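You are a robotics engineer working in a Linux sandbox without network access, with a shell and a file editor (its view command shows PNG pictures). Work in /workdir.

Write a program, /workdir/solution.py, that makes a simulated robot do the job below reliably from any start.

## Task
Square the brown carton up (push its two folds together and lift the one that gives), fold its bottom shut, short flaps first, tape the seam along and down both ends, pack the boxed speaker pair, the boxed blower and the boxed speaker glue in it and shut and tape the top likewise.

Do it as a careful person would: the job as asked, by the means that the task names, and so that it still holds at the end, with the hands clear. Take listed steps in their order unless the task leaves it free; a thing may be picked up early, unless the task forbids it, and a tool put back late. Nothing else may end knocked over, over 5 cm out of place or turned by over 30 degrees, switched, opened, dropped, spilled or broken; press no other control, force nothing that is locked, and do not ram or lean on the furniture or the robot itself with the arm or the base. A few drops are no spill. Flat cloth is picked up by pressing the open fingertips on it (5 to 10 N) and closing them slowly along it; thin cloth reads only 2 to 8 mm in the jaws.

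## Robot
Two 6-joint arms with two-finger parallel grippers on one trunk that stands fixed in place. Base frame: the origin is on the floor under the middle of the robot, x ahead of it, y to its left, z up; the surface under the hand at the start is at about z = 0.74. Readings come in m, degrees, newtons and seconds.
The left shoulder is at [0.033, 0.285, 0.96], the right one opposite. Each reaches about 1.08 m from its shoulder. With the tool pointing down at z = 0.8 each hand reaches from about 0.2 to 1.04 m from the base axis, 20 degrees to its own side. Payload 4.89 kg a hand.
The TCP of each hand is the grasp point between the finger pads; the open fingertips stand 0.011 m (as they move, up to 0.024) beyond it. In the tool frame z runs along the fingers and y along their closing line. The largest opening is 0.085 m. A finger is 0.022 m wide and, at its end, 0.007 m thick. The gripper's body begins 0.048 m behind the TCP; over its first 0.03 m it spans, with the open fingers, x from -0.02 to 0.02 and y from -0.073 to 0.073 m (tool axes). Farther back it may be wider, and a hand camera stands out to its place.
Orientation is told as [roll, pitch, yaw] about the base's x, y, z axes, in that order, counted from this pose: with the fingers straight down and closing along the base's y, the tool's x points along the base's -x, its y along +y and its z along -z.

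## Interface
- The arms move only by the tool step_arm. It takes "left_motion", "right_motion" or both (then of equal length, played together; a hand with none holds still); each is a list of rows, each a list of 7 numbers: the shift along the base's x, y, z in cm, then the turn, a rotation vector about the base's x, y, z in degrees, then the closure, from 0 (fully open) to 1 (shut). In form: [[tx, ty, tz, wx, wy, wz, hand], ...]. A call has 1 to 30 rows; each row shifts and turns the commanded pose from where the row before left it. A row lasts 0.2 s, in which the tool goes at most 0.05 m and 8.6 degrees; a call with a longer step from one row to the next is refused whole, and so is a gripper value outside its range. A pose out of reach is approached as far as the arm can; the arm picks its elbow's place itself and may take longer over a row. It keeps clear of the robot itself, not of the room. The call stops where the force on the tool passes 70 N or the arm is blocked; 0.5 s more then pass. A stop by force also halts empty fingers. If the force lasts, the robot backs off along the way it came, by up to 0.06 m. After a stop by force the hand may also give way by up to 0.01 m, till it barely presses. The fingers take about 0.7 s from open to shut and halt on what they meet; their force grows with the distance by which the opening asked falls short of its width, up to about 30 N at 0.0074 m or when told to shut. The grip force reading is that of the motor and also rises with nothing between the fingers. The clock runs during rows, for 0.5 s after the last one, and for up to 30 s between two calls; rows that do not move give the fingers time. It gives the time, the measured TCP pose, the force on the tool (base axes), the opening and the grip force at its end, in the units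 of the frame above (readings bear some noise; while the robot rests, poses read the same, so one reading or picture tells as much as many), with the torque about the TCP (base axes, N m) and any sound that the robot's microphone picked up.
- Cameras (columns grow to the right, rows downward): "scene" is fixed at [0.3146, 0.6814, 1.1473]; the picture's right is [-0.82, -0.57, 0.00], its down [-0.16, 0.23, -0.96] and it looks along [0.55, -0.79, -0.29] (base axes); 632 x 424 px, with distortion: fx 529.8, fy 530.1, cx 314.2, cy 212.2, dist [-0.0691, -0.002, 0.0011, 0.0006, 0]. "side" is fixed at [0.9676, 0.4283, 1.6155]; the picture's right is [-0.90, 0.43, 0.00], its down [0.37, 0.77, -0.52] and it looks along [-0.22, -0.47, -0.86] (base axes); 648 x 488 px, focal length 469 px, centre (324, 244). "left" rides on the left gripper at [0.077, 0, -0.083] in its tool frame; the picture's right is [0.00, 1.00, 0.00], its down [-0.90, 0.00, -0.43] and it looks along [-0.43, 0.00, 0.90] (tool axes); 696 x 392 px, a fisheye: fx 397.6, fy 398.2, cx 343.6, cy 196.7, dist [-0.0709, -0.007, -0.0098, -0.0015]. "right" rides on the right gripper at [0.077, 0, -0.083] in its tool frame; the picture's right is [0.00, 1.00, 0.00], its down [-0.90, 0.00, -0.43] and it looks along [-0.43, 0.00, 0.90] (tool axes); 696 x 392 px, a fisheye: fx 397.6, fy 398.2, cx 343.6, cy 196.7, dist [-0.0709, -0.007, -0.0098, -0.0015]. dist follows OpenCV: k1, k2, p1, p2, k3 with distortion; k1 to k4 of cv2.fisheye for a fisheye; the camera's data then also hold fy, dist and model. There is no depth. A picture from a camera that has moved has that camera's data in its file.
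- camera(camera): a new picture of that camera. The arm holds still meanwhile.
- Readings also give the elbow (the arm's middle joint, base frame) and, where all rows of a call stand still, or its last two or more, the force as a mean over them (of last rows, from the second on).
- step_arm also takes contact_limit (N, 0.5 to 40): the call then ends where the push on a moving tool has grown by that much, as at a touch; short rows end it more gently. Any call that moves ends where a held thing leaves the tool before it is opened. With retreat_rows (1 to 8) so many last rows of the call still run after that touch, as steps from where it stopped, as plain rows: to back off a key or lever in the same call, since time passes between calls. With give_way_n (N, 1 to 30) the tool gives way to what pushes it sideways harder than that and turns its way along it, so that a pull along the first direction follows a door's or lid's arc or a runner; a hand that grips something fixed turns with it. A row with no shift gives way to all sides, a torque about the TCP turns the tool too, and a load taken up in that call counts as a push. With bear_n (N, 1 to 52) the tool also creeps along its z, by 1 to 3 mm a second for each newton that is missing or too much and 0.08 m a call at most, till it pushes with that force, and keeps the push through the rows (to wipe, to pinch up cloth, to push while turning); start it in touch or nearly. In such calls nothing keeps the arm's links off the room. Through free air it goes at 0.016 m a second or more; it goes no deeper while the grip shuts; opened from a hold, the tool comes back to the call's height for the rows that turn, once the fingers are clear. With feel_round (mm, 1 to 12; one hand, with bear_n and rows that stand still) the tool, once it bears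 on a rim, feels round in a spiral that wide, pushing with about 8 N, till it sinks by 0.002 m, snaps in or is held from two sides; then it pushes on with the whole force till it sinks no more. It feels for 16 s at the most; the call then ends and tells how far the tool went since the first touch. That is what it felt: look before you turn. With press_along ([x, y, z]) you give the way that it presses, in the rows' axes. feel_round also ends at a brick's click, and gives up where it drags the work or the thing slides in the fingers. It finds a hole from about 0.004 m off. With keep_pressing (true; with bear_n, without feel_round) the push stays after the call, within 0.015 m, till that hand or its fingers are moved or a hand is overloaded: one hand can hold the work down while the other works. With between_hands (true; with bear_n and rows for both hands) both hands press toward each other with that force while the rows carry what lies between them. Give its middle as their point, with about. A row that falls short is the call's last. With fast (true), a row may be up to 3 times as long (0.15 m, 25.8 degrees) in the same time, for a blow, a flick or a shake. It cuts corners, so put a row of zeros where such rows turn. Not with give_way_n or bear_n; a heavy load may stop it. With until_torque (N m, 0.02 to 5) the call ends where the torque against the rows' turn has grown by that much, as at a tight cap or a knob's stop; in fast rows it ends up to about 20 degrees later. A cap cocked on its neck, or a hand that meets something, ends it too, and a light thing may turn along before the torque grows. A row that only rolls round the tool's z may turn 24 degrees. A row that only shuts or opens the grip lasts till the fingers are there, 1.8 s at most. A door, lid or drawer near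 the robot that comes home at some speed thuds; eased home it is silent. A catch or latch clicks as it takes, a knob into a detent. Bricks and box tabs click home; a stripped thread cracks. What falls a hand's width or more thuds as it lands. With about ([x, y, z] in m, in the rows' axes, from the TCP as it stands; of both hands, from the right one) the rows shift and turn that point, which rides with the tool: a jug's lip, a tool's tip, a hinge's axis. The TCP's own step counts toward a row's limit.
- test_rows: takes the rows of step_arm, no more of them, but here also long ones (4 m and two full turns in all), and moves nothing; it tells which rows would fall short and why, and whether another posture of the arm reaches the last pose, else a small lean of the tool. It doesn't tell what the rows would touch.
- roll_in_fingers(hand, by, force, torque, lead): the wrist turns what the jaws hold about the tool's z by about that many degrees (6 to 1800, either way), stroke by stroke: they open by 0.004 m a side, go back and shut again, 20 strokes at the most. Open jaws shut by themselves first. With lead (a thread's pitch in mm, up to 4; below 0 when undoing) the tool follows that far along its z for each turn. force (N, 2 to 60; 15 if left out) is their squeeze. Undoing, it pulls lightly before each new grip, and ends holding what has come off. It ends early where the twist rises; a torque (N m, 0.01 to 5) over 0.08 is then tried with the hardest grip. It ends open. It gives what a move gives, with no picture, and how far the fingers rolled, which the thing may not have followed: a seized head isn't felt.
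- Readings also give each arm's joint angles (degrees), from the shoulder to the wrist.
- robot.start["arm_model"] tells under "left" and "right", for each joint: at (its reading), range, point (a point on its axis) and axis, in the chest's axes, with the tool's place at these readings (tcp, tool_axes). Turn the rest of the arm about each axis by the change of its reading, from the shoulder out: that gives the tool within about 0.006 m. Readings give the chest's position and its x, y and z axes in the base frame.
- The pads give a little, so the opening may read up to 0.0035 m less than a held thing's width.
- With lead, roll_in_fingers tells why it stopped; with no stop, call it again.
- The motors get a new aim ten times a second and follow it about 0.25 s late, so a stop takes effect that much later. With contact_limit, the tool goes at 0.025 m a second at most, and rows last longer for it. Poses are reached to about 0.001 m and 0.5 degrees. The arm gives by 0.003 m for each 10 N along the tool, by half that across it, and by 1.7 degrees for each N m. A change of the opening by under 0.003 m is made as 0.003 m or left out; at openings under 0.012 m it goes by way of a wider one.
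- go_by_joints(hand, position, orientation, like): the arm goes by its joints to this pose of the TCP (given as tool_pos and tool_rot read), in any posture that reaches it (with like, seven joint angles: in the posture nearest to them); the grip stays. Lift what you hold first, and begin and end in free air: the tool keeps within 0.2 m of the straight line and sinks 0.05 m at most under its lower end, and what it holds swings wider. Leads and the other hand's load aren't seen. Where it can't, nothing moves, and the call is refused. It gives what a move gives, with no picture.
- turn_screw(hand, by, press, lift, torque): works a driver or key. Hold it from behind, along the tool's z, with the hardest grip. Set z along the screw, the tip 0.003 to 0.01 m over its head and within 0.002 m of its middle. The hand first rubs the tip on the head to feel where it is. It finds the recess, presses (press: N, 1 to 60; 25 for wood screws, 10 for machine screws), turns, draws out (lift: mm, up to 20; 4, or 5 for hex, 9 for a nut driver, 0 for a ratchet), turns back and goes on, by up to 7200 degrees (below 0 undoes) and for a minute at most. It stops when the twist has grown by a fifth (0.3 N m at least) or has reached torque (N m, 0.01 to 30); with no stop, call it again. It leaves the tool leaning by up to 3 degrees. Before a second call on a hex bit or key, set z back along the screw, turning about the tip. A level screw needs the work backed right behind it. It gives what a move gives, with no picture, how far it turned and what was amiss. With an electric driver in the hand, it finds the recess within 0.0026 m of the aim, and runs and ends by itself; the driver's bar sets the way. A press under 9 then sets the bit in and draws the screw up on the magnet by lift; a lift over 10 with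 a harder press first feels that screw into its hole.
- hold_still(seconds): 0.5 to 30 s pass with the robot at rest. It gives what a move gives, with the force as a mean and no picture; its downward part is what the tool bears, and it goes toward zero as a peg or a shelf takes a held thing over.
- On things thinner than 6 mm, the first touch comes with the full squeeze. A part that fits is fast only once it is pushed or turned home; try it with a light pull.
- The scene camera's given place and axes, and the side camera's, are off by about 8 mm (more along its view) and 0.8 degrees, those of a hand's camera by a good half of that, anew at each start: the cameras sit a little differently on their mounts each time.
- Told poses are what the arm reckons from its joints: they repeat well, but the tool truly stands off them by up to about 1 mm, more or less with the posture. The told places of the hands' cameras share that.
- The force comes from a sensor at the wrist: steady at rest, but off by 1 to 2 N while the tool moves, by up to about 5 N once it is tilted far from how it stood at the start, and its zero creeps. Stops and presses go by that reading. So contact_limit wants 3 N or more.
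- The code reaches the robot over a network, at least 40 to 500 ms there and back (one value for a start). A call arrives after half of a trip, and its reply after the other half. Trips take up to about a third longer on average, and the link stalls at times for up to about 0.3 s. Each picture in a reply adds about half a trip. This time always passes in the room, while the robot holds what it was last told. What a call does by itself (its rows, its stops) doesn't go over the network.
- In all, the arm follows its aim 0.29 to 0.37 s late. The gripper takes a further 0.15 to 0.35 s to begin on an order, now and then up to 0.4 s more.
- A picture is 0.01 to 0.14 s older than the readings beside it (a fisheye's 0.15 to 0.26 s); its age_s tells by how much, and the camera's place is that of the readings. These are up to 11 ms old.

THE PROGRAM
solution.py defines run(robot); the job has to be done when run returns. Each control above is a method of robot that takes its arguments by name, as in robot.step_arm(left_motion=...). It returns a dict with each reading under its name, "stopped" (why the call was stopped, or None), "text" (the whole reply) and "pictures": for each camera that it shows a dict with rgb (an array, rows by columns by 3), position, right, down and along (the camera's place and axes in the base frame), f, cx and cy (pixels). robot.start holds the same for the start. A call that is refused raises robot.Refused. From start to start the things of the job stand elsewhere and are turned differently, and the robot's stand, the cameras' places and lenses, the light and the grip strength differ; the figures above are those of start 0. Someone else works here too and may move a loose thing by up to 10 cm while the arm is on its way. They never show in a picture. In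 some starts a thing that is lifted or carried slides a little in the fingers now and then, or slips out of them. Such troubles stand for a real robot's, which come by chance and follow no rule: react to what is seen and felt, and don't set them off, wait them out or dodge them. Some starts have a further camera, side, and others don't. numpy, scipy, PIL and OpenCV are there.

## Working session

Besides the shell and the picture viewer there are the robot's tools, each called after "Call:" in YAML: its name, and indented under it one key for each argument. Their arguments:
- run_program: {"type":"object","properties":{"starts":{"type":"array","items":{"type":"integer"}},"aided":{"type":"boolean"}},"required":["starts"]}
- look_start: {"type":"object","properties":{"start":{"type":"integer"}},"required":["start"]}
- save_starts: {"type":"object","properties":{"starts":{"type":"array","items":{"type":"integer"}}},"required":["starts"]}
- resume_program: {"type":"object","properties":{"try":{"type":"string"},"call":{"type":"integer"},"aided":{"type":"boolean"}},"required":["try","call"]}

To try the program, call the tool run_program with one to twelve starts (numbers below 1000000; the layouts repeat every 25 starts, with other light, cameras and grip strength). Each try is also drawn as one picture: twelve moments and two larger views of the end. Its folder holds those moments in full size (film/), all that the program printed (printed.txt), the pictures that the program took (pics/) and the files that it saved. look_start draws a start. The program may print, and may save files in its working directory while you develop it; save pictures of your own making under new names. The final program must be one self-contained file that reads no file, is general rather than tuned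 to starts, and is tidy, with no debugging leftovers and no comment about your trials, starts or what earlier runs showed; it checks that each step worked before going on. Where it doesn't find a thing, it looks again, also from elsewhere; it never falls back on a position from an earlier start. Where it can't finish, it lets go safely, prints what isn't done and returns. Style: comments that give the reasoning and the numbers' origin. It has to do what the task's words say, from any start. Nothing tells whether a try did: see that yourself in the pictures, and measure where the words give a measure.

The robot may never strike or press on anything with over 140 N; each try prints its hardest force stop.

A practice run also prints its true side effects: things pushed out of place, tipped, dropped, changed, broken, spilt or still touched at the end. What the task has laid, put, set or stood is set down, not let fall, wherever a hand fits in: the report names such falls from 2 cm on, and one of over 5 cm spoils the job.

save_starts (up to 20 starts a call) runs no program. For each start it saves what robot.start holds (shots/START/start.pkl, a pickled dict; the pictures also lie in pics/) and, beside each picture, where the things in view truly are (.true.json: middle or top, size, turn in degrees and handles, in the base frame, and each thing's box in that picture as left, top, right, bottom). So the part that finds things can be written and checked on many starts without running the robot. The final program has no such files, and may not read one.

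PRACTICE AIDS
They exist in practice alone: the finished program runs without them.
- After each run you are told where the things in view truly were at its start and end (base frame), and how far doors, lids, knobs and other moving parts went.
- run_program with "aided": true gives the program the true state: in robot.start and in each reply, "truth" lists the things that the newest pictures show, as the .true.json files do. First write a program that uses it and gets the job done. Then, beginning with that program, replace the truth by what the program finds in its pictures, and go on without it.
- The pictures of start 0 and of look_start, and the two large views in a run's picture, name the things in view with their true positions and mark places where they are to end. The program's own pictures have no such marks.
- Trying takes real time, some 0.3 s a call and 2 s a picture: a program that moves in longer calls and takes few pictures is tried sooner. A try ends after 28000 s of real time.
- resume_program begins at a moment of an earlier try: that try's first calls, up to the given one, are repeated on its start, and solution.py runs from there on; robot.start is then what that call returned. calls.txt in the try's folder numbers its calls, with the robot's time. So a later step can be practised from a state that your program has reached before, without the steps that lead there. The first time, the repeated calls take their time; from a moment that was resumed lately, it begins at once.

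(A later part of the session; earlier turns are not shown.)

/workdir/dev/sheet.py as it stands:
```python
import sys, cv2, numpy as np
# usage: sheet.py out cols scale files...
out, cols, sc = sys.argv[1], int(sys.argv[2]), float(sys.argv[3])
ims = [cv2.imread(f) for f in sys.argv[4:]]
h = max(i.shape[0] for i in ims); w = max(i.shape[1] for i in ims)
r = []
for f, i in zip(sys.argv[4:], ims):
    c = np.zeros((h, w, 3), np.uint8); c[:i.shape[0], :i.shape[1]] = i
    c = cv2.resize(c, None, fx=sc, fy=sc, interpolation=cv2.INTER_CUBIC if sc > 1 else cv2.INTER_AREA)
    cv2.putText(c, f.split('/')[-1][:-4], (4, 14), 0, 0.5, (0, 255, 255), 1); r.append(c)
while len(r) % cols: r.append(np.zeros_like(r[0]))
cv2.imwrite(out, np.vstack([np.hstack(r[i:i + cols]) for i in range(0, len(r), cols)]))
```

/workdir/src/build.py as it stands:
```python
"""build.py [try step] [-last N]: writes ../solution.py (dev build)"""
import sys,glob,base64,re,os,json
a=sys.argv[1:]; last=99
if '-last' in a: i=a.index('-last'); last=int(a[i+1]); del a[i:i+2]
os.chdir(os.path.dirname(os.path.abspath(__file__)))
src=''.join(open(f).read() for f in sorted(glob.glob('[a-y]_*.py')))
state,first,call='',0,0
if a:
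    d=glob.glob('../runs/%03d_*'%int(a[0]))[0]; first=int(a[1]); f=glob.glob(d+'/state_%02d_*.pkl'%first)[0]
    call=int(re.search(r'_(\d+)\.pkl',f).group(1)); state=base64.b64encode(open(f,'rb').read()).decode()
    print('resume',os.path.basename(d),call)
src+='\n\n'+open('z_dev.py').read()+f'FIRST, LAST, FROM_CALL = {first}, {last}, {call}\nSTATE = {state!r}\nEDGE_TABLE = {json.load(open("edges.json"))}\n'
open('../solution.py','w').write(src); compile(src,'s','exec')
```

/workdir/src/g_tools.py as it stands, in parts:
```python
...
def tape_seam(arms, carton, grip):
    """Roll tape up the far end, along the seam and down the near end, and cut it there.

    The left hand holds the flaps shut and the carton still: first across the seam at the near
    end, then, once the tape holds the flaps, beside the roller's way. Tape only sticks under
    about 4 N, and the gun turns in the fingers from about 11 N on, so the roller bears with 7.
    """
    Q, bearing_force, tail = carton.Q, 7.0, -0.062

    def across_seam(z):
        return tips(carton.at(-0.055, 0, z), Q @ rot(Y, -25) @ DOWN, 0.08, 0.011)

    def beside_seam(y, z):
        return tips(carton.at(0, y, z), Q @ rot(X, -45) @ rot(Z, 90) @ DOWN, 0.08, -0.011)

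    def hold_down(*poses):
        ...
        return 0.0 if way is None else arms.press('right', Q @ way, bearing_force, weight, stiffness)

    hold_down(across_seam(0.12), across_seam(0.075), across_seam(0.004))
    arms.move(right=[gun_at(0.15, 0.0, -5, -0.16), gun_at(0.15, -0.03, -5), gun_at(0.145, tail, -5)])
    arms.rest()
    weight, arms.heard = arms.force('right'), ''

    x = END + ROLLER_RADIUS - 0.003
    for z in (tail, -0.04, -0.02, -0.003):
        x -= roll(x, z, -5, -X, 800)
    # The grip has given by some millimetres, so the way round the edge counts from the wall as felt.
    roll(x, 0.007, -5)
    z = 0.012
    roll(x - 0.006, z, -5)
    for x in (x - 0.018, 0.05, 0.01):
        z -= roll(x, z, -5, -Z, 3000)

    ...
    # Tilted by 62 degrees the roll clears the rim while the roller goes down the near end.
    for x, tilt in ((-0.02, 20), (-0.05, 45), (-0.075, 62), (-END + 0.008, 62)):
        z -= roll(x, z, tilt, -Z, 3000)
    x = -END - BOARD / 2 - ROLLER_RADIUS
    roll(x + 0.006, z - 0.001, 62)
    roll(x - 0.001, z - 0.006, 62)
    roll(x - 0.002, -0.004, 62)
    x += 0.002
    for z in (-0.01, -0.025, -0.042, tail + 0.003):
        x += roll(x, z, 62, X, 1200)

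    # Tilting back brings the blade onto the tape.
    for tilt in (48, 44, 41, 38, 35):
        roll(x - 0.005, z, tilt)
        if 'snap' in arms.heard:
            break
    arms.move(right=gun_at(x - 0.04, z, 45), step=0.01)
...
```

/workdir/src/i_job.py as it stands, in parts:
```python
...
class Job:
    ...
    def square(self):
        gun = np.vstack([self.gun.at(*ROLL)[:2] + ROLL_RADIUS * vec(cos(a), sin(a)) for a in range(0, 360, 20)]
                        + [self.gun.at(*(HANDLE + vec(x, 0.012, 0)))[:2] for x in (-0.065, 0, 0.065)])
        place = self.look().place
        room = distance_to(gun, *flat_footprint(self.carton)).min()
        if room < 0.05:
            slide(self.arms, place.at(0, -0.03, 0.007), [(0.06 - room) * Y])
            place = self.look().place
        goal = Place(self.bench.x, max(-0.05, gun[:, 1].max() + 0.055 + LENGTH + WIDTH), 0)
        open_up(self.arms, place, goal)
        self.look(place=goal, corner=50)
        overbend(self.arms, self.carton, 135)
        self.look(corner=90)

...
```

View /workdir/runs/046_start24/film.png

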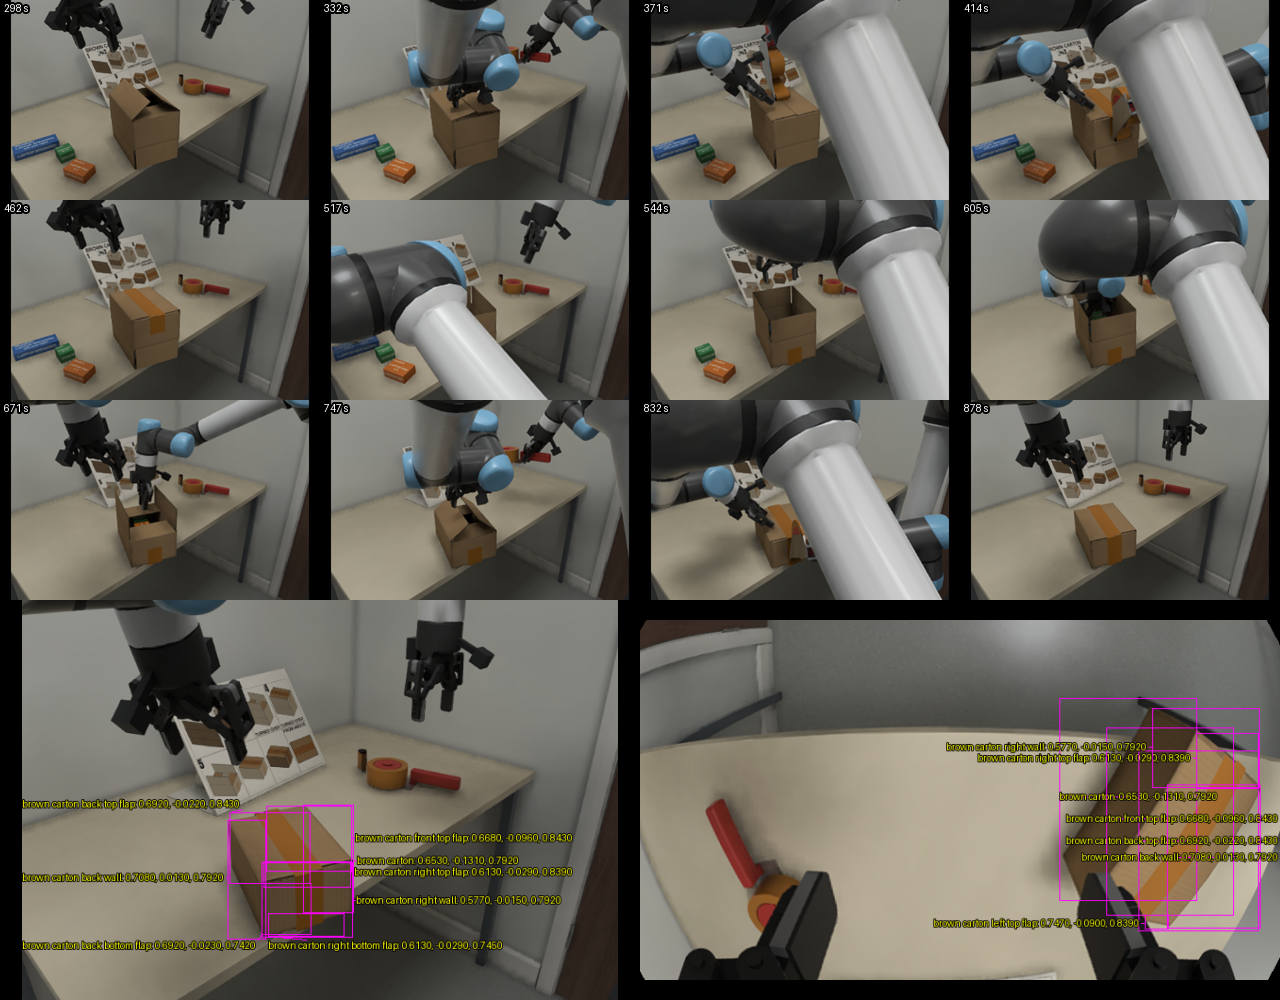

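```bash
cd /workdir && ls runs/046_start24 | tr '\n' ' '; ls runs/046_start24/pics | tr '\n' ' '; grep -n "roll" runs/046_start24/trace.txt | cut -c1-90,135-200 | sed -n 1,45p
```

```text
calls.txt film film.png pics printed.txt rec_0172_gun.pkl rec_0180_grip.pkl rec_0184_carton.pkl rec_0248_grip.pkl rec_0258_carton.pkl rec_0261_tape.pkl rec_0289_carton.pkl rec_0292_boxes.pkl rec_0305_packed.pkl rec_0309_carton.pkl rec_0312_boxes.pkl rec_0325_packed.pkl rec_0329_carton.pkl rec_0332_boxes.pkl rec_0345_packed.pkl rec_0349_carton.pkl rec_0353_carton.pkl rec_0361_carton.pkl rec_0370_carton.pkl rec_0399_carton.pkl rec_0402_gun.pkl rec_0410_grip.pkl rec_0414_carton.pkl rec_0475_grip.pkl rec_0485_carton.pkl rec_0488_tape.pkl solution.py state_06_169.pkl state_07_262.pkl state_08_289.pkl state_09_349.pkl state_10_370.pkl state_11_399.pkl trace.txt 206_right.json 206_right.png 209_right.json 209_right.png 218_left.json 218_left.png 222_left.json 222_left.png 291_left.json 291_left.png 301_left.json 301_left.png 302_right.json 302_right.png 305_right.json 305_right.png 334_left.json 334_left.png 335_right.json 335_right.png 338_left.json 338_left.png 352_left.json 352_left.png 356_left.json 356_left.png 357_right.json 357_right.png 360_left.json 360_left.png 374_left.json 374_left.png 377_left.json 377_left.png 378_right.json 378_right.png 381_left.json 381_left.png 395_left.json 395_left.png 398_left.json 398_left.png 399_right.json 399_right.png 402_left.json 402_left.png 403_right.json 403_right.png 411_left.json 411_left.png 412_right.json 412_right.png 420_left.json 420_left.png 421_right.json 421_right.png 451_left.json 451_left.png 452_right.json 452_right.png 455_right.json 455_right.png 463_left.json 463_left.png 467_left.json 467_left.png 531_left.json 531_left.png 540_left.json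 540_left.png 541_right.json 541_right.png 544_right.json 544_right.png 17:193 roll:781<tape_seam:791 R p[0.84,-0.098,1.05] F[4,-2,-3] w0.022 C[0.647,-0.125,0.866
18:194 press:279<roll:782 R p[0.836,-0.097,1.049] F[7,-2,-4] w0.022 C[0.647,-0.125,0.866] 
19:195 press:279<roll:782 R p[0.835,-0.097,1.049] F[7,-2,-4] w0.022 C[0.647,-0.125,0.866] 
20:196 roll:781<tape_seam:791 R p[0.835,-0.096,1.071] F[5,-2,-5] w0.022 C[0.646,-0.125,0.8rd: rip
21:197 press:279<roll:782 R p[0.832,-0.096,1.072] F[6,-2,-4] w0.022 C[0.646,-0.125,0.867] 
22:198 press:279<roll:782 R p[0.83,-0.096,1.071] F[8,-2,-3] w0.022 C[0.646,-0.125,0.867] y
23:199 roll:781<tape_seam:791 R p[0.83,-0.096,1.091] F[6,-2,-4] w0.022 C[0.646,-0.125,0.86d: rip
24:200 press:279<roll:782 R p[0.829,-0.095,1.091] F[7,-2,-4] w0.022 C[0.646,-0.125,0.867] 
25:201 roll:781<tape_seam:791 R p[0.829,-0.095,1.108] F[7,-2,-5] w0.023 C[0.645,-0.125,0.8rd: rip
26:202 roll:781<tape_seam:793 R p[0.828,-0.095,1.119] F[6,-2,-2] w0.023 C[0.647,-0.125,0.8rd: rip
27:203 roll:781<tape_seam:795 R p[0.822,-0.092,1.126] F[2,0,1] w0.022 C[0.647,-0.125,0.866
28:204 roll:781<tape_seam:797 R p[0.81,-0.089,1.124] F[3,0,4] w0.022 C[0.647,-0.125,0.866]
29:205 roll:781<tape_seam:797 R p[0.772,-0.076,1.124] F[2,0,3] w0.022 C[0.647,-0.125,0.866: rip, rip
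30:206 roll:781<tape_seam:797 R p[0.733,-0.065,1.124] F[3,-1,4] w0.022 C[0.647,-0.125,0.86d: rip
39:215 roll:781<tape_seam:806 R p[0.622,-0.028,1.127] F[1,0,-1] w0.022 C[0.647,-0.124,0.86d: rip
40:216 press:279<roll:782 R p[0.623,-0.029,1.127] F[1,-1,1] w0.022 C[0.647,-0.124,0.866] y
41:217 press:279<roll:782 R p[0.622,-0.029,1.127] F[1,0,2] w0.022 C[0.647,-0.124,0.866] y-
42:218 press:279<roll:782 R p[0.622,-0.029,1.127] F[0,0,4] w0.022 C[0.647,-0.124,0.866] y-
43:219 roll:781<tape_seam:806 R p[0.518,0.005,1.091] F[0,-1,0] w0.022 C[0.647,-0.124,0.866: rip, rip
44:220 press:279<roll:782 R p[0.519,0.006,1.09] F[0,0,3] w0.022 C[0.647,-0.124,0.866] y-18
45:221 roll:781<tape_seam:806 R p[0.454,0.027,1.048] F[0,0,1] w0.022 C[0.647,-0.124,0.866] rip
46:222 press:279<roll:782 R p[0.455,0.026,1.048] F[-1,0,2] w0.022 C[0.647,-0.124,0.866] y-
47:223 press:279<roll:782 R p[0.455,0.026,1.047] F[-1,0,2] w0.022 C[0.647,-0.124,0.866] y-
48:224 roll:781<tape_seam:806 R p[0.428,0.035,1.046] F[1,0,2] w0.022 C[0.647,-0.124,0.866] rip
49:225 press:279<roll:782 R p[0.428,0.035,1.046] F[0,0,2] w0.022 C[0.647,-0.124,0.866] y-1
50:226 press:279<roll:782 R p[0.428,0.036,1.046] F[0,-1,3] w0.022 C[0.647,-0.124,0.866] y-
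51:227 roll:781<tape_seam:808 R p[0.413,0.04,1.045] F[-2,1,4] w0.022 C[0.647,-0.124,0.866]
52:228 roll:781<tape_seam:809 R p[0.407,0.042,1.038] F[0,0,-5] w0.022 C[0.647,-0.124,0.866
53:229 roll:781<tape_seam:810 R p[0.406,0.043,1.034] F[0,0,-4] w0.022 C[0.647,-0.124,0.866
54:230 roll:781<tape_seam:813 R p[0.409,0.042,1.028] F[-2,1,-4] w0.022 C[0.647,-0.124,0.86
55:231 press:279<roll:782 R p[0.411,0.041,1.028] F[-5,2,-4] w0.022 C[0.647,-0.124,0.866] yip
56:232 roll:781<tape_seam:813 R p[0.412,0.041,1.014] F[-4,2,-4] w0.022 C[0.647,-0.124,0.86
57:233 roll:781<tape_seam:813 R p[0.412,0.042,0.997] F[-4,1,-4] w0.022 C[0.647,-0.124,0.86d: rip
58:234 press:279<roll:782 R p[0.412,0.041,0.997] F[-5,2,-4] w0.022 C[0.647,-0.124,0.866] y
59:235 roll:781<tape_seam:813 R p[0.412,0.041,0.979] F[-5,2,-3] w0.022 C[0.647,-0.124,0.86
60:236 roll:781<tape_seam:817 R p[0.442,0.031,1.015] F[0,0,-5] w0.022 C[0.647,-0.124,0.866
61:237 roll:781<tape_seam:817 R p[0.452,0.028,1.023] F[0,-1,-5] w0.022 C[0.647,-0.124,0.86
62:238 roll:781<tape_seam:817 R p[0.461,0.025,1.029] F[0,0,-5] w0.022 C[0.647,-0.124,0.866
63:239 roll:781<tape_seam:817 R p[0.468,0.023,1.034] F[-2,1,-4] w0.022 C[0.647,-0.124,0.86
64:240 roll:781<tape_seam:817 R p[0.476,0.02,1.04] F[-8,3,-1] w0.022 C[0.647,-0.124,0.866]
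197:423 roll:781<tape_seam:791 R p[0.84,-0.119,0.975] F[5,-1,-4] w0.022 C[0.652,-0.131,0.7
198:424 press:279<roll:782 R p[0.837,-0.118,0.975] F[6,-1,-4] w0.022 C[0.652,-0.131,0.792]rd: rip
199:425 press:279<roll:782 R p[0.834,-0.117,0.974] F[7,-2,-4] w0.022 C[0.652,-0.131,0.792]
200:426 press:279<roll:782 R p[0.833,-0.116,0.975] F[8,-2,-3] w0.022 C[0.652,-0.131,0.792]
201:427 roll:781<tape_seam:791 R p[0.833,-0.116,0.996] F[6,-2,-4] w0.022 C[0.652,-0.131,0. heard: rip, snap, rip
```

```bash
cd /workdir && awk '$1>=420 && $1<=474' runs/046_start24/trace.txt | sed 's/ C\[[^ ]* y[^ ]* t90 a[0-9]* b[^ ]* t[^ ]*//' | cut -c1-130; python dev/sheet.py tmp/s.png 2 1 runs/046_start24/pics/305_right.png runs/046_start24/pics/544_right.png runs/046_start24/pics/540_left.png runs/046_start24/pics/541_right.png
```

```text
420 press:279<hold_down:774 L p[0.634,-0.04,0.858] F[-1,1,20] w0.084  
421 tape_seam:785<tape:988 R p[0.862,-0.128,0.975] F[1,0,-3] w0.022  
423 roll:781<tape_seam:791 R p[0.84,-0.119,0.975] F[5,-1,-4] w0.022  
424 press:279<roll:782 R p[0.837,-0.118,0.975] F[6,-1,-4] w0.022  heard: rip
425 press:279<roll:782 R p[0.834,-0.117,0.974] F[7,-2,-4] w0.022  
426 press:279<roll:782 R p[0.833,-0.116,0.975] F[8,-2,-3] w0.022  
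427 roll:781<tape_seam:791 R p[0.833,-0.116,0.996] F[6,-2,-4] w0.022  heard: rip, snap, rip
428 press:279<roll:782 R p[0.831,-0.116,0.998] F[8,-2,-4] w0.022  
429 roll:781<tape_seam:791 R p[0.83,-0.116,1.016] F[7,-2,-4] w0.023  heard: rip
430 roll:781<tape_seam:791 R p[0.831,-0.116,1.034] F[7,-2,-4] w0.023  heard: rip
431 roll:781<tape_seam:793 R p[0.829,-0.115,1.044] F[6,-1,-2] w0.023  heard: rip
432 roll:781<tape_seam:795 R p[0.823,-0.112,1.051] F[3,0,2] w0.022  
433 roll:781<tape_seam:797 R p[0.812,-0.108,1.05] F[2,-1,3] w0.022  heard: rip
434 roll:781<tape_seam:797 R p[0.774,-0.091,1.05] F[2,-1,3] w0.022  heard: rip
435 roll:781<tape_seam:797 R p[0.736,-0.075,1.05] F[3,0,4] w0.022  heard: rip
436 tape_seam:799<tape:988 L p[0.633,-0.04,0.863] F[-1,0,1] w0.081 stopped in row 3 (left hand): the held thing left the tool;  
437 tape_seam:799<tape:988 L p[0.633,-0.04,0.863] F[0,0,1] w0.081  
438 tape_seam:800<tape:988 L p[0.633,-0.04,0.893] F[0,0,1] w0.081  
439 hold_down:771<tape_seam:801 L p[0.703,-0.008,0.876] F[0,1,2] w0.081  
440 hold_down:773<tape_seam:801 L p[0.703,-0.008,0.864] F[0,1,1] w0.081  
441 press:279<hold_down:774 L p[0.702,-0.008,0.861] F[-1,1,6] w0.081  
442 press:279<hold_down:774 L p[0.702,-0.009,0.86] F[-2,-1,15] w0.082  
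443 press:279<hold_down:774 L p[0.702,-0.009,0.86] F[-3,-2,21] w0.082  
444 roll:781<tape_seam:806 R p[0.628,-0.03,1.053] F[1,-1,-1] w0.022  heard: rip, rip
445 press:279<roll:782 R p[0.628,-0.03,1.052] F[1,0,2] w0.022  
446 press:279<roll:782 R p[0.628,-0.03,1.052] F[0,0,4] w0.022  
447 roll:781<tape_seam:806 R p[0.527,0.014,1.017] F[2,0,-1] w0.022  heard: rip
448 press:279<roll:782 R p[0.527,0.014,1.016] F[0,1,2] w0.022  
449 press:279<roll:782 R p[0.526,0.014,1.016] F[0,0,3] w0.022  
450 roll:781<tape_seam:806 R p[0.464,0.039,0.973] F[0,0,1] w0.022  heard: rip, rip
451 press:279<roll:782 R p[0.465,0.039,0.972] F[0,0,2] w0.022  
452 press:279<roll:782 R p[0.465,0.039,0.972] F[1,0,1] w0.022  
453 press:279<roll:782 R p[0.464,0.04,0.971] F[-1,1,4] w0.022  
454 roll:781<tape_seam:806 R p[0.438,0.051,0.97] F[1,0,2] w0.022  heard: rip
455 press:279<roll:782 R p[0.438,0.051,0.97] F[0,1,3] w0.022  
456 roll:781<tape_seam:808 R p[0.424,0.057,0.968] F[-1,1,-4] w0.022  
457 roll:781<tape_seam:809 R p[0.419,0.06,0.962] F[0,0,-5] w0.022  
458 roll:781<tape_seam:810 R p[0.418,0.06,0.961] F[0,1,-4] w0.022  
459 roll:781<tape_seam:813 R p[0.421,0.059,0.955] F[0,1,-4] w0.022  
460 press:279<roll:782 R p[0.424,0.057,0.955] F[-3,2,-4] w0.022  
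461 press:279<roll:782 R p[0.425,0.056,0.955] F[-4,2,-4] w0.022  heard: rip
462 roll:781<tape_seam:813 R p[0.426,0.057,0.94] F[-3,2,-4] w0.022  heard: rip
463 press:279<roll:782 R p[0.427,0.056,0.94] F[-5,2,-4] w0.022  
464 roll:781<tape_seam:813 R p[0.427,0.056,0.923] F[-4,2,-4] w0.022  heard: rip
465 roll:781<tape_seam:813 R p[0.427,0.056,0.906] F[-3,2,-4] w0.022  heard: snap, rip
466 press:279<roll:782 R p[0.427,0.056,0.906] F[-5,2,-4] w0.022  
467 roll:781<tape_seam:817 R p[0.456,0.044,0.941] F[0,1,-5] w0.022  
468 tape_seam:820<tape:988 R p[0.431,0.055,0.947] F[1,0,-5] w0.022  
469 tape_seam:821<tape:988 L p[0.703,-0.008,0.866] F[0,0,1] w0.079 stopped in row 3 (left hand): the held thing left the tool;  
470 tape_seam:821<tape:988 L p[0.701,-0.008,0.866] F[0,1,1] w0.079  
471 tape_seam:822<tape:988 L p[0.747,0.098,0.98] F[0,1,2] w0.079  
472 tape_seam:823<tape:988 R p[0.638,-0.272,1.092] F[1,0,-4] w0.022  heard: snap
473 shoot:388<grip:426 L p[0.712,-0.152,1.119] F[0,0,2] w0.085 R p[0.657,-0.398,1.0] F[0,0,-5] w0.022  
```

View /workdir/tmp/s.png

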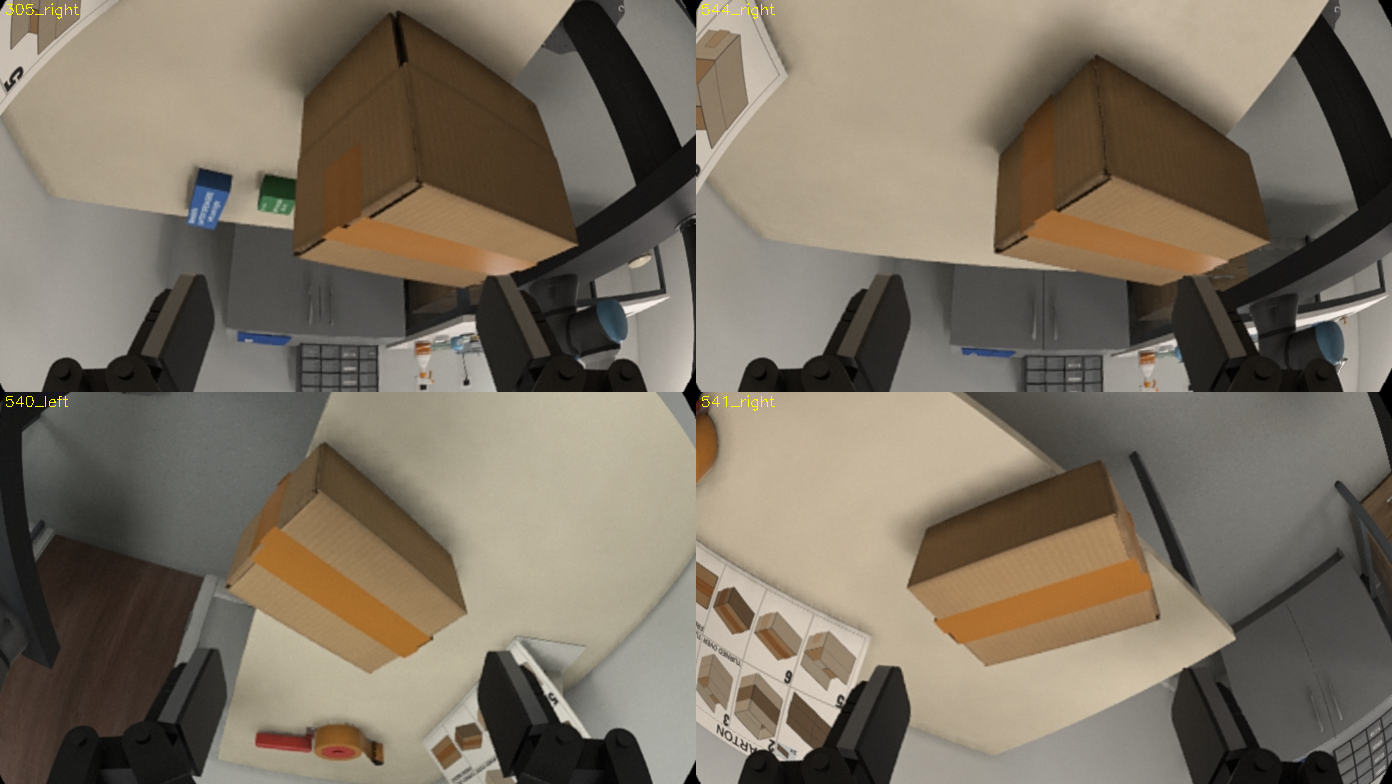

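```bash
cd /workdir && ls runs/046_start24/film; python - <<'E'
import cv2,numpy as np,glob
def crop(f,x0,y0,x1,y1,s=3):
    im=cv2.imread(f)[y0:y1,x0:x1]; im=cv2.resize(im,None,fx=s,fy=s,interpolation=cv2.INTER_CUBIC); return np.clip(im*1.5,0,255).astype(np.uint8)
d='runs/046_start24/'
fs=sorted(glob.glob(d+'film/*'))
a=crop(d+'pics/544_right.png',280,50,430,260)
b=crop(d+'pics/305_right.png',280,50,430,260)
c=crop(d+'pics/540_left.png',210,40,360,250)
e=crop(d+'pics/541_right.png',360,40,510,250)
cv2.imwrite('tmp/s.png',np.hstack([a,b,c,e]))
E
```

```text
00_298s.png
01_332s.png
02_371s.png
03_414s.png
04_462s.png
05_517s.png
06_544s.png
07_605s.png
08_671s.png
09_747s.png
10_832s.png
11_878s.png
```

View /workdir/tmp/s.png

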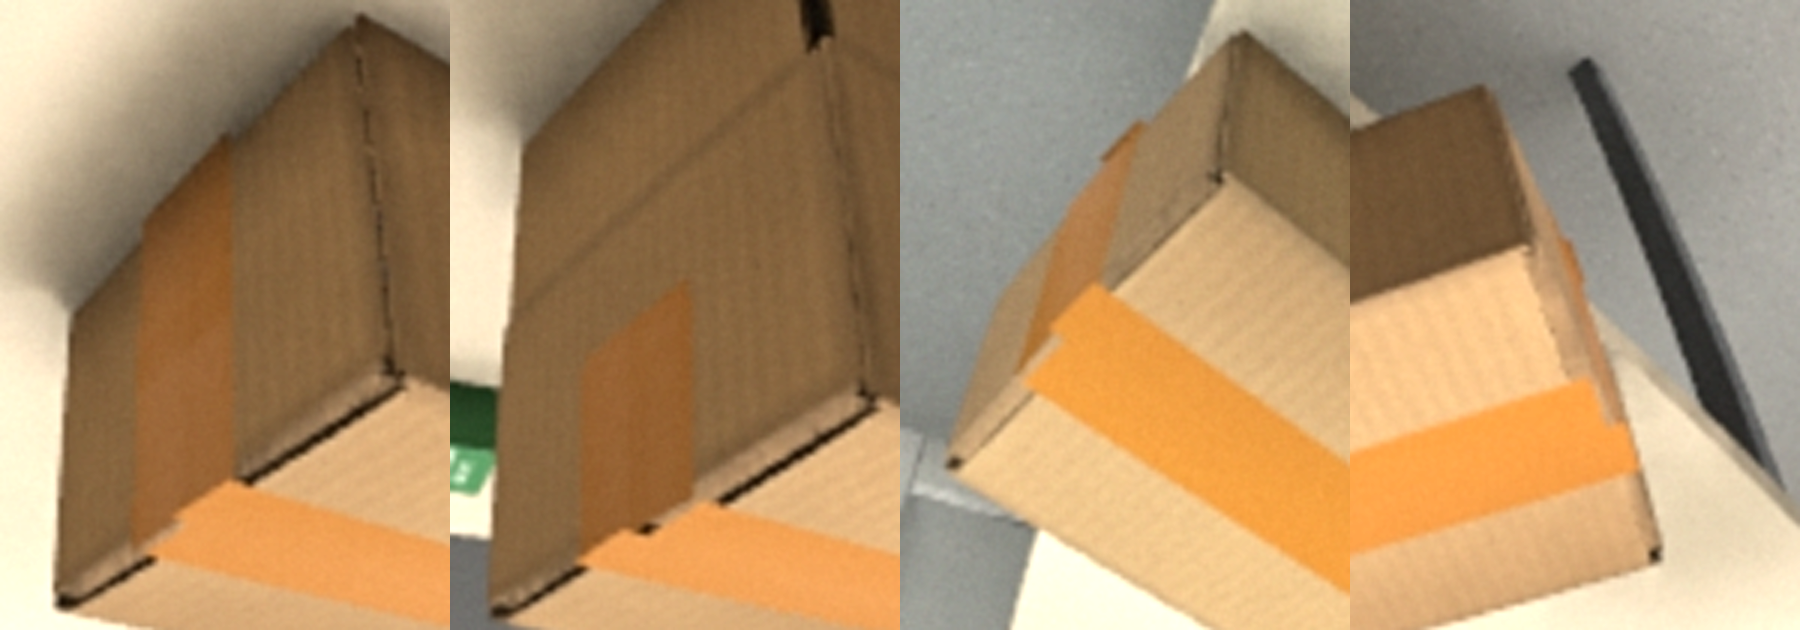

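```bash
cd /workdir && python - <<'E'
p='src/g_tools.py'; s=open(p).read()
s=s.replace("carton.Q, 7.0, -0.062","carton.Q, 7.0, -0.036")
s=s.replace("for z in (tail, -0.04, -0.02, -0.003):","for z in np.linspace(tail, -0.003, 4):")
s=s.replace("for z in (-0.01, -0.025, -0.042, tail + 0.003):","for z in np.linspace(-0.008, tail, 4):")
open(p,'w').write(s)
E
python src/build.py 46 11
```

```text
resume 046_start24 399
```

Call:
resume_program:
  try: "046_start24"
  call: 399
  aided: true

```text
start 24: the program ran to its end; ended at 881 s after 92 calls; force stops 0; side effects: none; picture: runs/047_start24/film.png
truly, at the start (base frame, m): brown carton middle [0.704, -0.16, 0.742], turned -90.0 degrees; boxed speaker pair middle [0.946, -0.048, 0.755], turned -102.0 degrees; brown carton inside top [0.659, -0.16, 0.818], turned -90.0 degrees; boxed blower middle [0.713, 0.082, 0.755], turned -160.0 degrees; boxed speaker glue middle [0.812, 0.091, 0.758], turned -96.0 degrees; brown carton right bottom flap middle [0.619, -0.345, 0.744], turned to -0.0 degrees (shut 90.0, open 0.0); brown carton back bottom flap middle [0.615, -0.31, 0.751], turned to 0.0 degrees (shut 90.0, open 0.0); brown carton back wall middle [0.704, -0.31, 0.751], turned to 178.0 degrees (shut 90.0, open 0.0); brown carton back top flap middle [0.793, -0.31, 0.751], turned to 0.0 degrees (shut 90.0, open 0.0); red tape gun middle [0.818, -0.589, 0.769], turned 13.0 degrees; brown carton front bottom flap middle [0.615, -0.16, 0.742], turned to 0.0 degrees (shut 90.0, open 0.0); brown carton left bottom flap middle [0.619, -0.125, 0.748], turned to 0.0 degrees (shut 90.0, open 0.0); brown carton left wall middle [0.704, -0.125, 0.748], turned to 2.0 degrees (shut 90.0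, open 0.0); brown carton front top flap middle [0.793, -0.16, 0.742], turned to 0.0 degrees (shut 90.0, open 0.0); brown carton left top flap middle [0.789, -0.125, 0.748], turned to 0.0 degrees (shut 90.0, open 0.0)
truly, at the end (base frame, m): brown carton middle [0.652, -0.131, 0.792], turned 157.0 degrees; boxed speaker pair middle [0.695, -0.067, 0.762], turned -23.0 degrees; boxed blower middle [0.683, -0.061, 0.792], turned 157.0 degrees; boxed speaker glue middle [0.747, -0.089, 0.795], turned -113.0 degrees; brown carton right top flap middle [0.613, -0.029, 0.839], turned to 90.0 degrees (shut 90.0, open 0.0); brown carton back top flap middle [0.692, -0.023, 0.843], turned to 90.3 degrees (shut 90.0, open 0.0); brown carton front top flap middle [0.667, -0.096, 0.843], turned to 90.1 degrees (shut 90.0, open 0.0); brown carton right wall middle [0.577, -0.015, 0.792], turned to 87.5 degrees (shut 90.0, open 0.0); brown carton back wall middle [0.707, 0.012, 0.792], turned to 92.5 degrees (shut 90.0, open 0.0); brown carton left top flap middle [0.747, -0.09, 0.839], turned to 90.0 degrees (shut 90.0, open 0.0); brown carton right bottom flap middle [0.613, -0.029, 0.745], turned to 89.7 degrees (shut 90.0, open 0.0); brown carton back bottom flap middle [0.692, -0.023, 0.742], turned to 90.0 degrees (shut 90.0, open 0.0); brown carton front bottom flap middle [0.667, -0.096, 0.742], turned to 90.0 degrees (shut 90.0, open 0.0); brown carton left wall middle [0.783, -0.104, 0.792], turned to 87.5 degrees (shut 90.0, open 0.0); brown carton left bottom flap middle [0.747, -0.09, 0.745], turned to 89.7 degrees (shut 90.0, open 0.0)
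truly, parts that move: brown carton right bottom flap turns from 90 (shut) to 0 (open) degrees: -0 at the start, -0 to 90 on the way, 89.7 at the end; brown carton back bottom flap turns from 90 (shut) to 0 (open) degrees: 0 at the start, 0 to 90.3 on the way, 90 at the end; brown carton back wall turns from 90 (shut) to 0 (open) degrees: 178 at the start, 92.5 to 178 on the way, 92.5 at the end; brown carton back top flap turns from 90 (shut) to 0 (open) degrees: 0 at the start, 0 to 90.3 on the way, 90.3 at the end; brown carton front bottom flap turns from 90 (shut) to 0 (open) degrees: 0 at the start, 0 to 90.3 on the way, 90 at the end; brown carton left bottom flap turns from 90 (shut) to 0 (open) degrees: 0 at the start, 0 to 92.1 on the way, 89.7 at the end; brown carton left wall turns from 90 (shut) to 0 (open) degrees: 2 at the start, 2 to 87.5 on the way, 87.5 at the end; brown carton front top flap turns from 90 (shut) to 0 (open) degrees: 0 at the start, 0 to 90.3 on the way, 90.1 at the end
[399] STEP 11 tape the top t=0
[411] grip (-0.055 -0.018 -0.006) 34.6
[414] look (upright (0.679 -0.060 -23.0) 92.5 (49.5 88.7 52.4 88.7))
[478] grip (-0.055 -0.017 -0.007) 33.9
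[487] look (upright (0.679 -0.060 -23.0) 92.5 (90.1 90.0 90.3 90.0))
```

```bash
cd /workdir && awk '$1>=420 && $1<=478' runs/047_start24/trace.txt | grep heard | sed 's/ C\[[^ ]* y[^ ]* t90 a[0-9]* b[^ ]* t[^ ]*//' | cut -c1-130; python - <<'E'
import cv2,numpy as np,glob
def crop(f,x0,y0,x1,y1,s=3):
    im=cv2.imread(f)[y0:y1,x0:x1]; im=cv2.resize(im,None,fx=s,fy=s,interpolation=cv2.INTER_CUBIC); return np.clip(im*1.4,0,255).astype(np.uint8)
d='runs/047_start24/'
fs=sorted(glob.glob(d+'film/*')); ps=sorted(glob.glob(d+'pics/*right.png'))
print(fs[-1],ps[-1])
a=crop(ps[-1],280,50,430,260)
b=crop(fs[-1],200,190,360,400)
c=crop('runs/046_start24/film/04_462s.png',200,150,380,360)
cv2.imwrite('tmp/s.png',np.hstack([a,b,c]))
E
```

```text
425 press:279<roll:782 R p[0.837,-0.118,1.001] F[7,-1,-3] w0.022  heard: rip
430 roll:781<tape_seam:791 R p[0.831,-0.116,1.023] F[8,-2,-5] w0.023  heard: rip
432 roll:781<tape_seam:793 R p[0.83,-0.116,1.045] F[5,-1,-2] w0.023  heard: rip
434 roll:781<tape_seam:797 R p[0.812,-0.108,1.05] F[2,0,3] w0.022  heard: rip
435 roll:781<tape_seam:797 R p[0.775,-0.092,1.05] F[2,0,0] w0.022  heard: rip
437 roll:781<tape_seam:797 R p[0.738,-0.076,1.05] F[2,-1,3] w0.022  heard: rip
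447 roll:781<tape_seam:806 R p[0.629,-0.03,1.053] F[2,-1,-3] w0.022  heard: rip, rip
449 roll:781<tape_seam:806 R p[0.528,0.014,1.017] F[1,0,0] w0.022  heard: rip
452 roll:781<tape_seam:806 R p[0.466,0.039,0.974] F[0,0,1] w0.022  heard: rip, rip
455 roll:781<tape_seam:806 R p[0.44,0.05,0.972] F[2,0,2] w0.022  heard: rip
461 press:279<roll:782 R p[0.425,0.056,0.958] F[-4,2,-4] w0.022  heard: rip
462 roll:781<tape_seam:813 R p[0.425,0.057,0.948] F[-4,1,-4] w0.022  heard: rip
465 roll:781<tape_seam:813 R p[0.427,0.056,0.928] F[-4,2,-4] w0.022  heard: rip
469 roll:781<tape_seam:817 R p[0.482,0.033,0.984] F[0,0,-5] w0.022  heard: snap
runs/047_start24/film/11_881s.png runs/047_start24/pics/548_right.png
```

View /workdir/tmp/s.png

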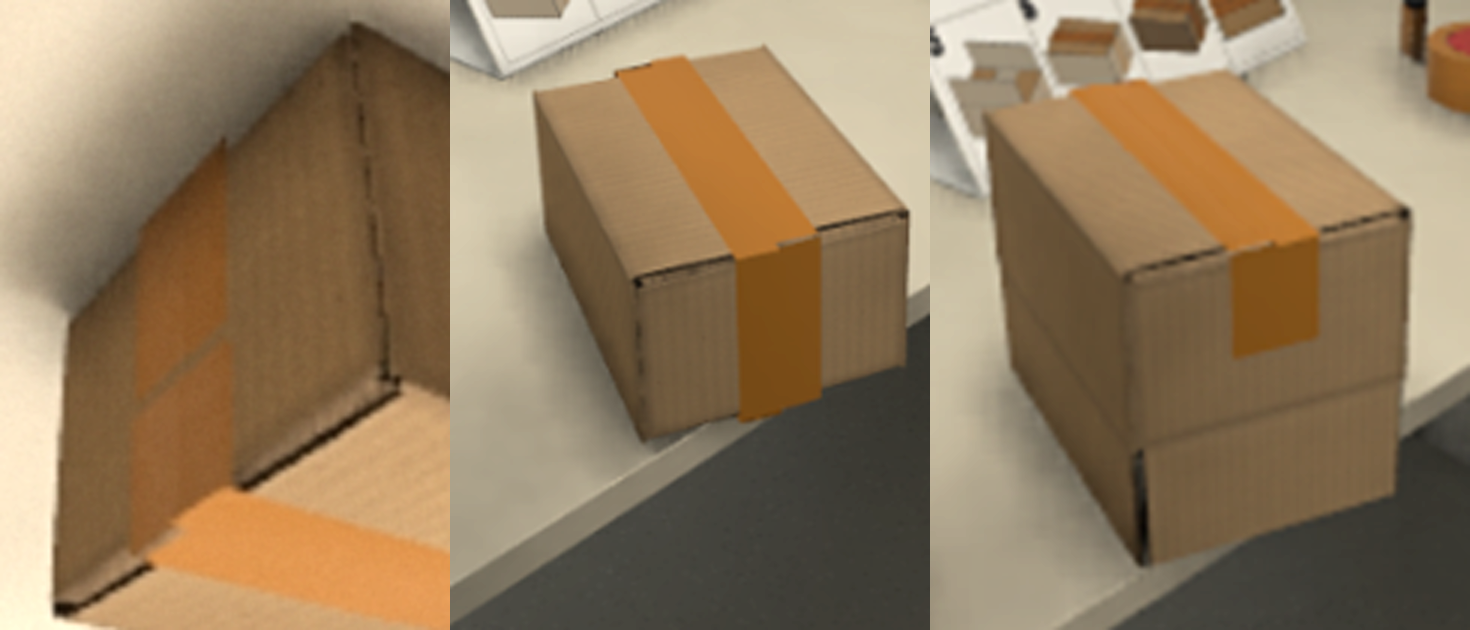

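```bash
cd /workdir && python - <<'E'
p='src/g_tools.py'; s=open(p).read()
s=s.replace("carton.Q, 7.0, -0.036","carton.Q, 7.0, -0.044")
open(p,'w').write(s)
p='src/i_job.py'; s=open(p).read()
s=s.replace("self.carton, 135)","self.carton, 140)")
open(p,'w').write(s)
E
python src/build.py
```

```text
(no output)
```

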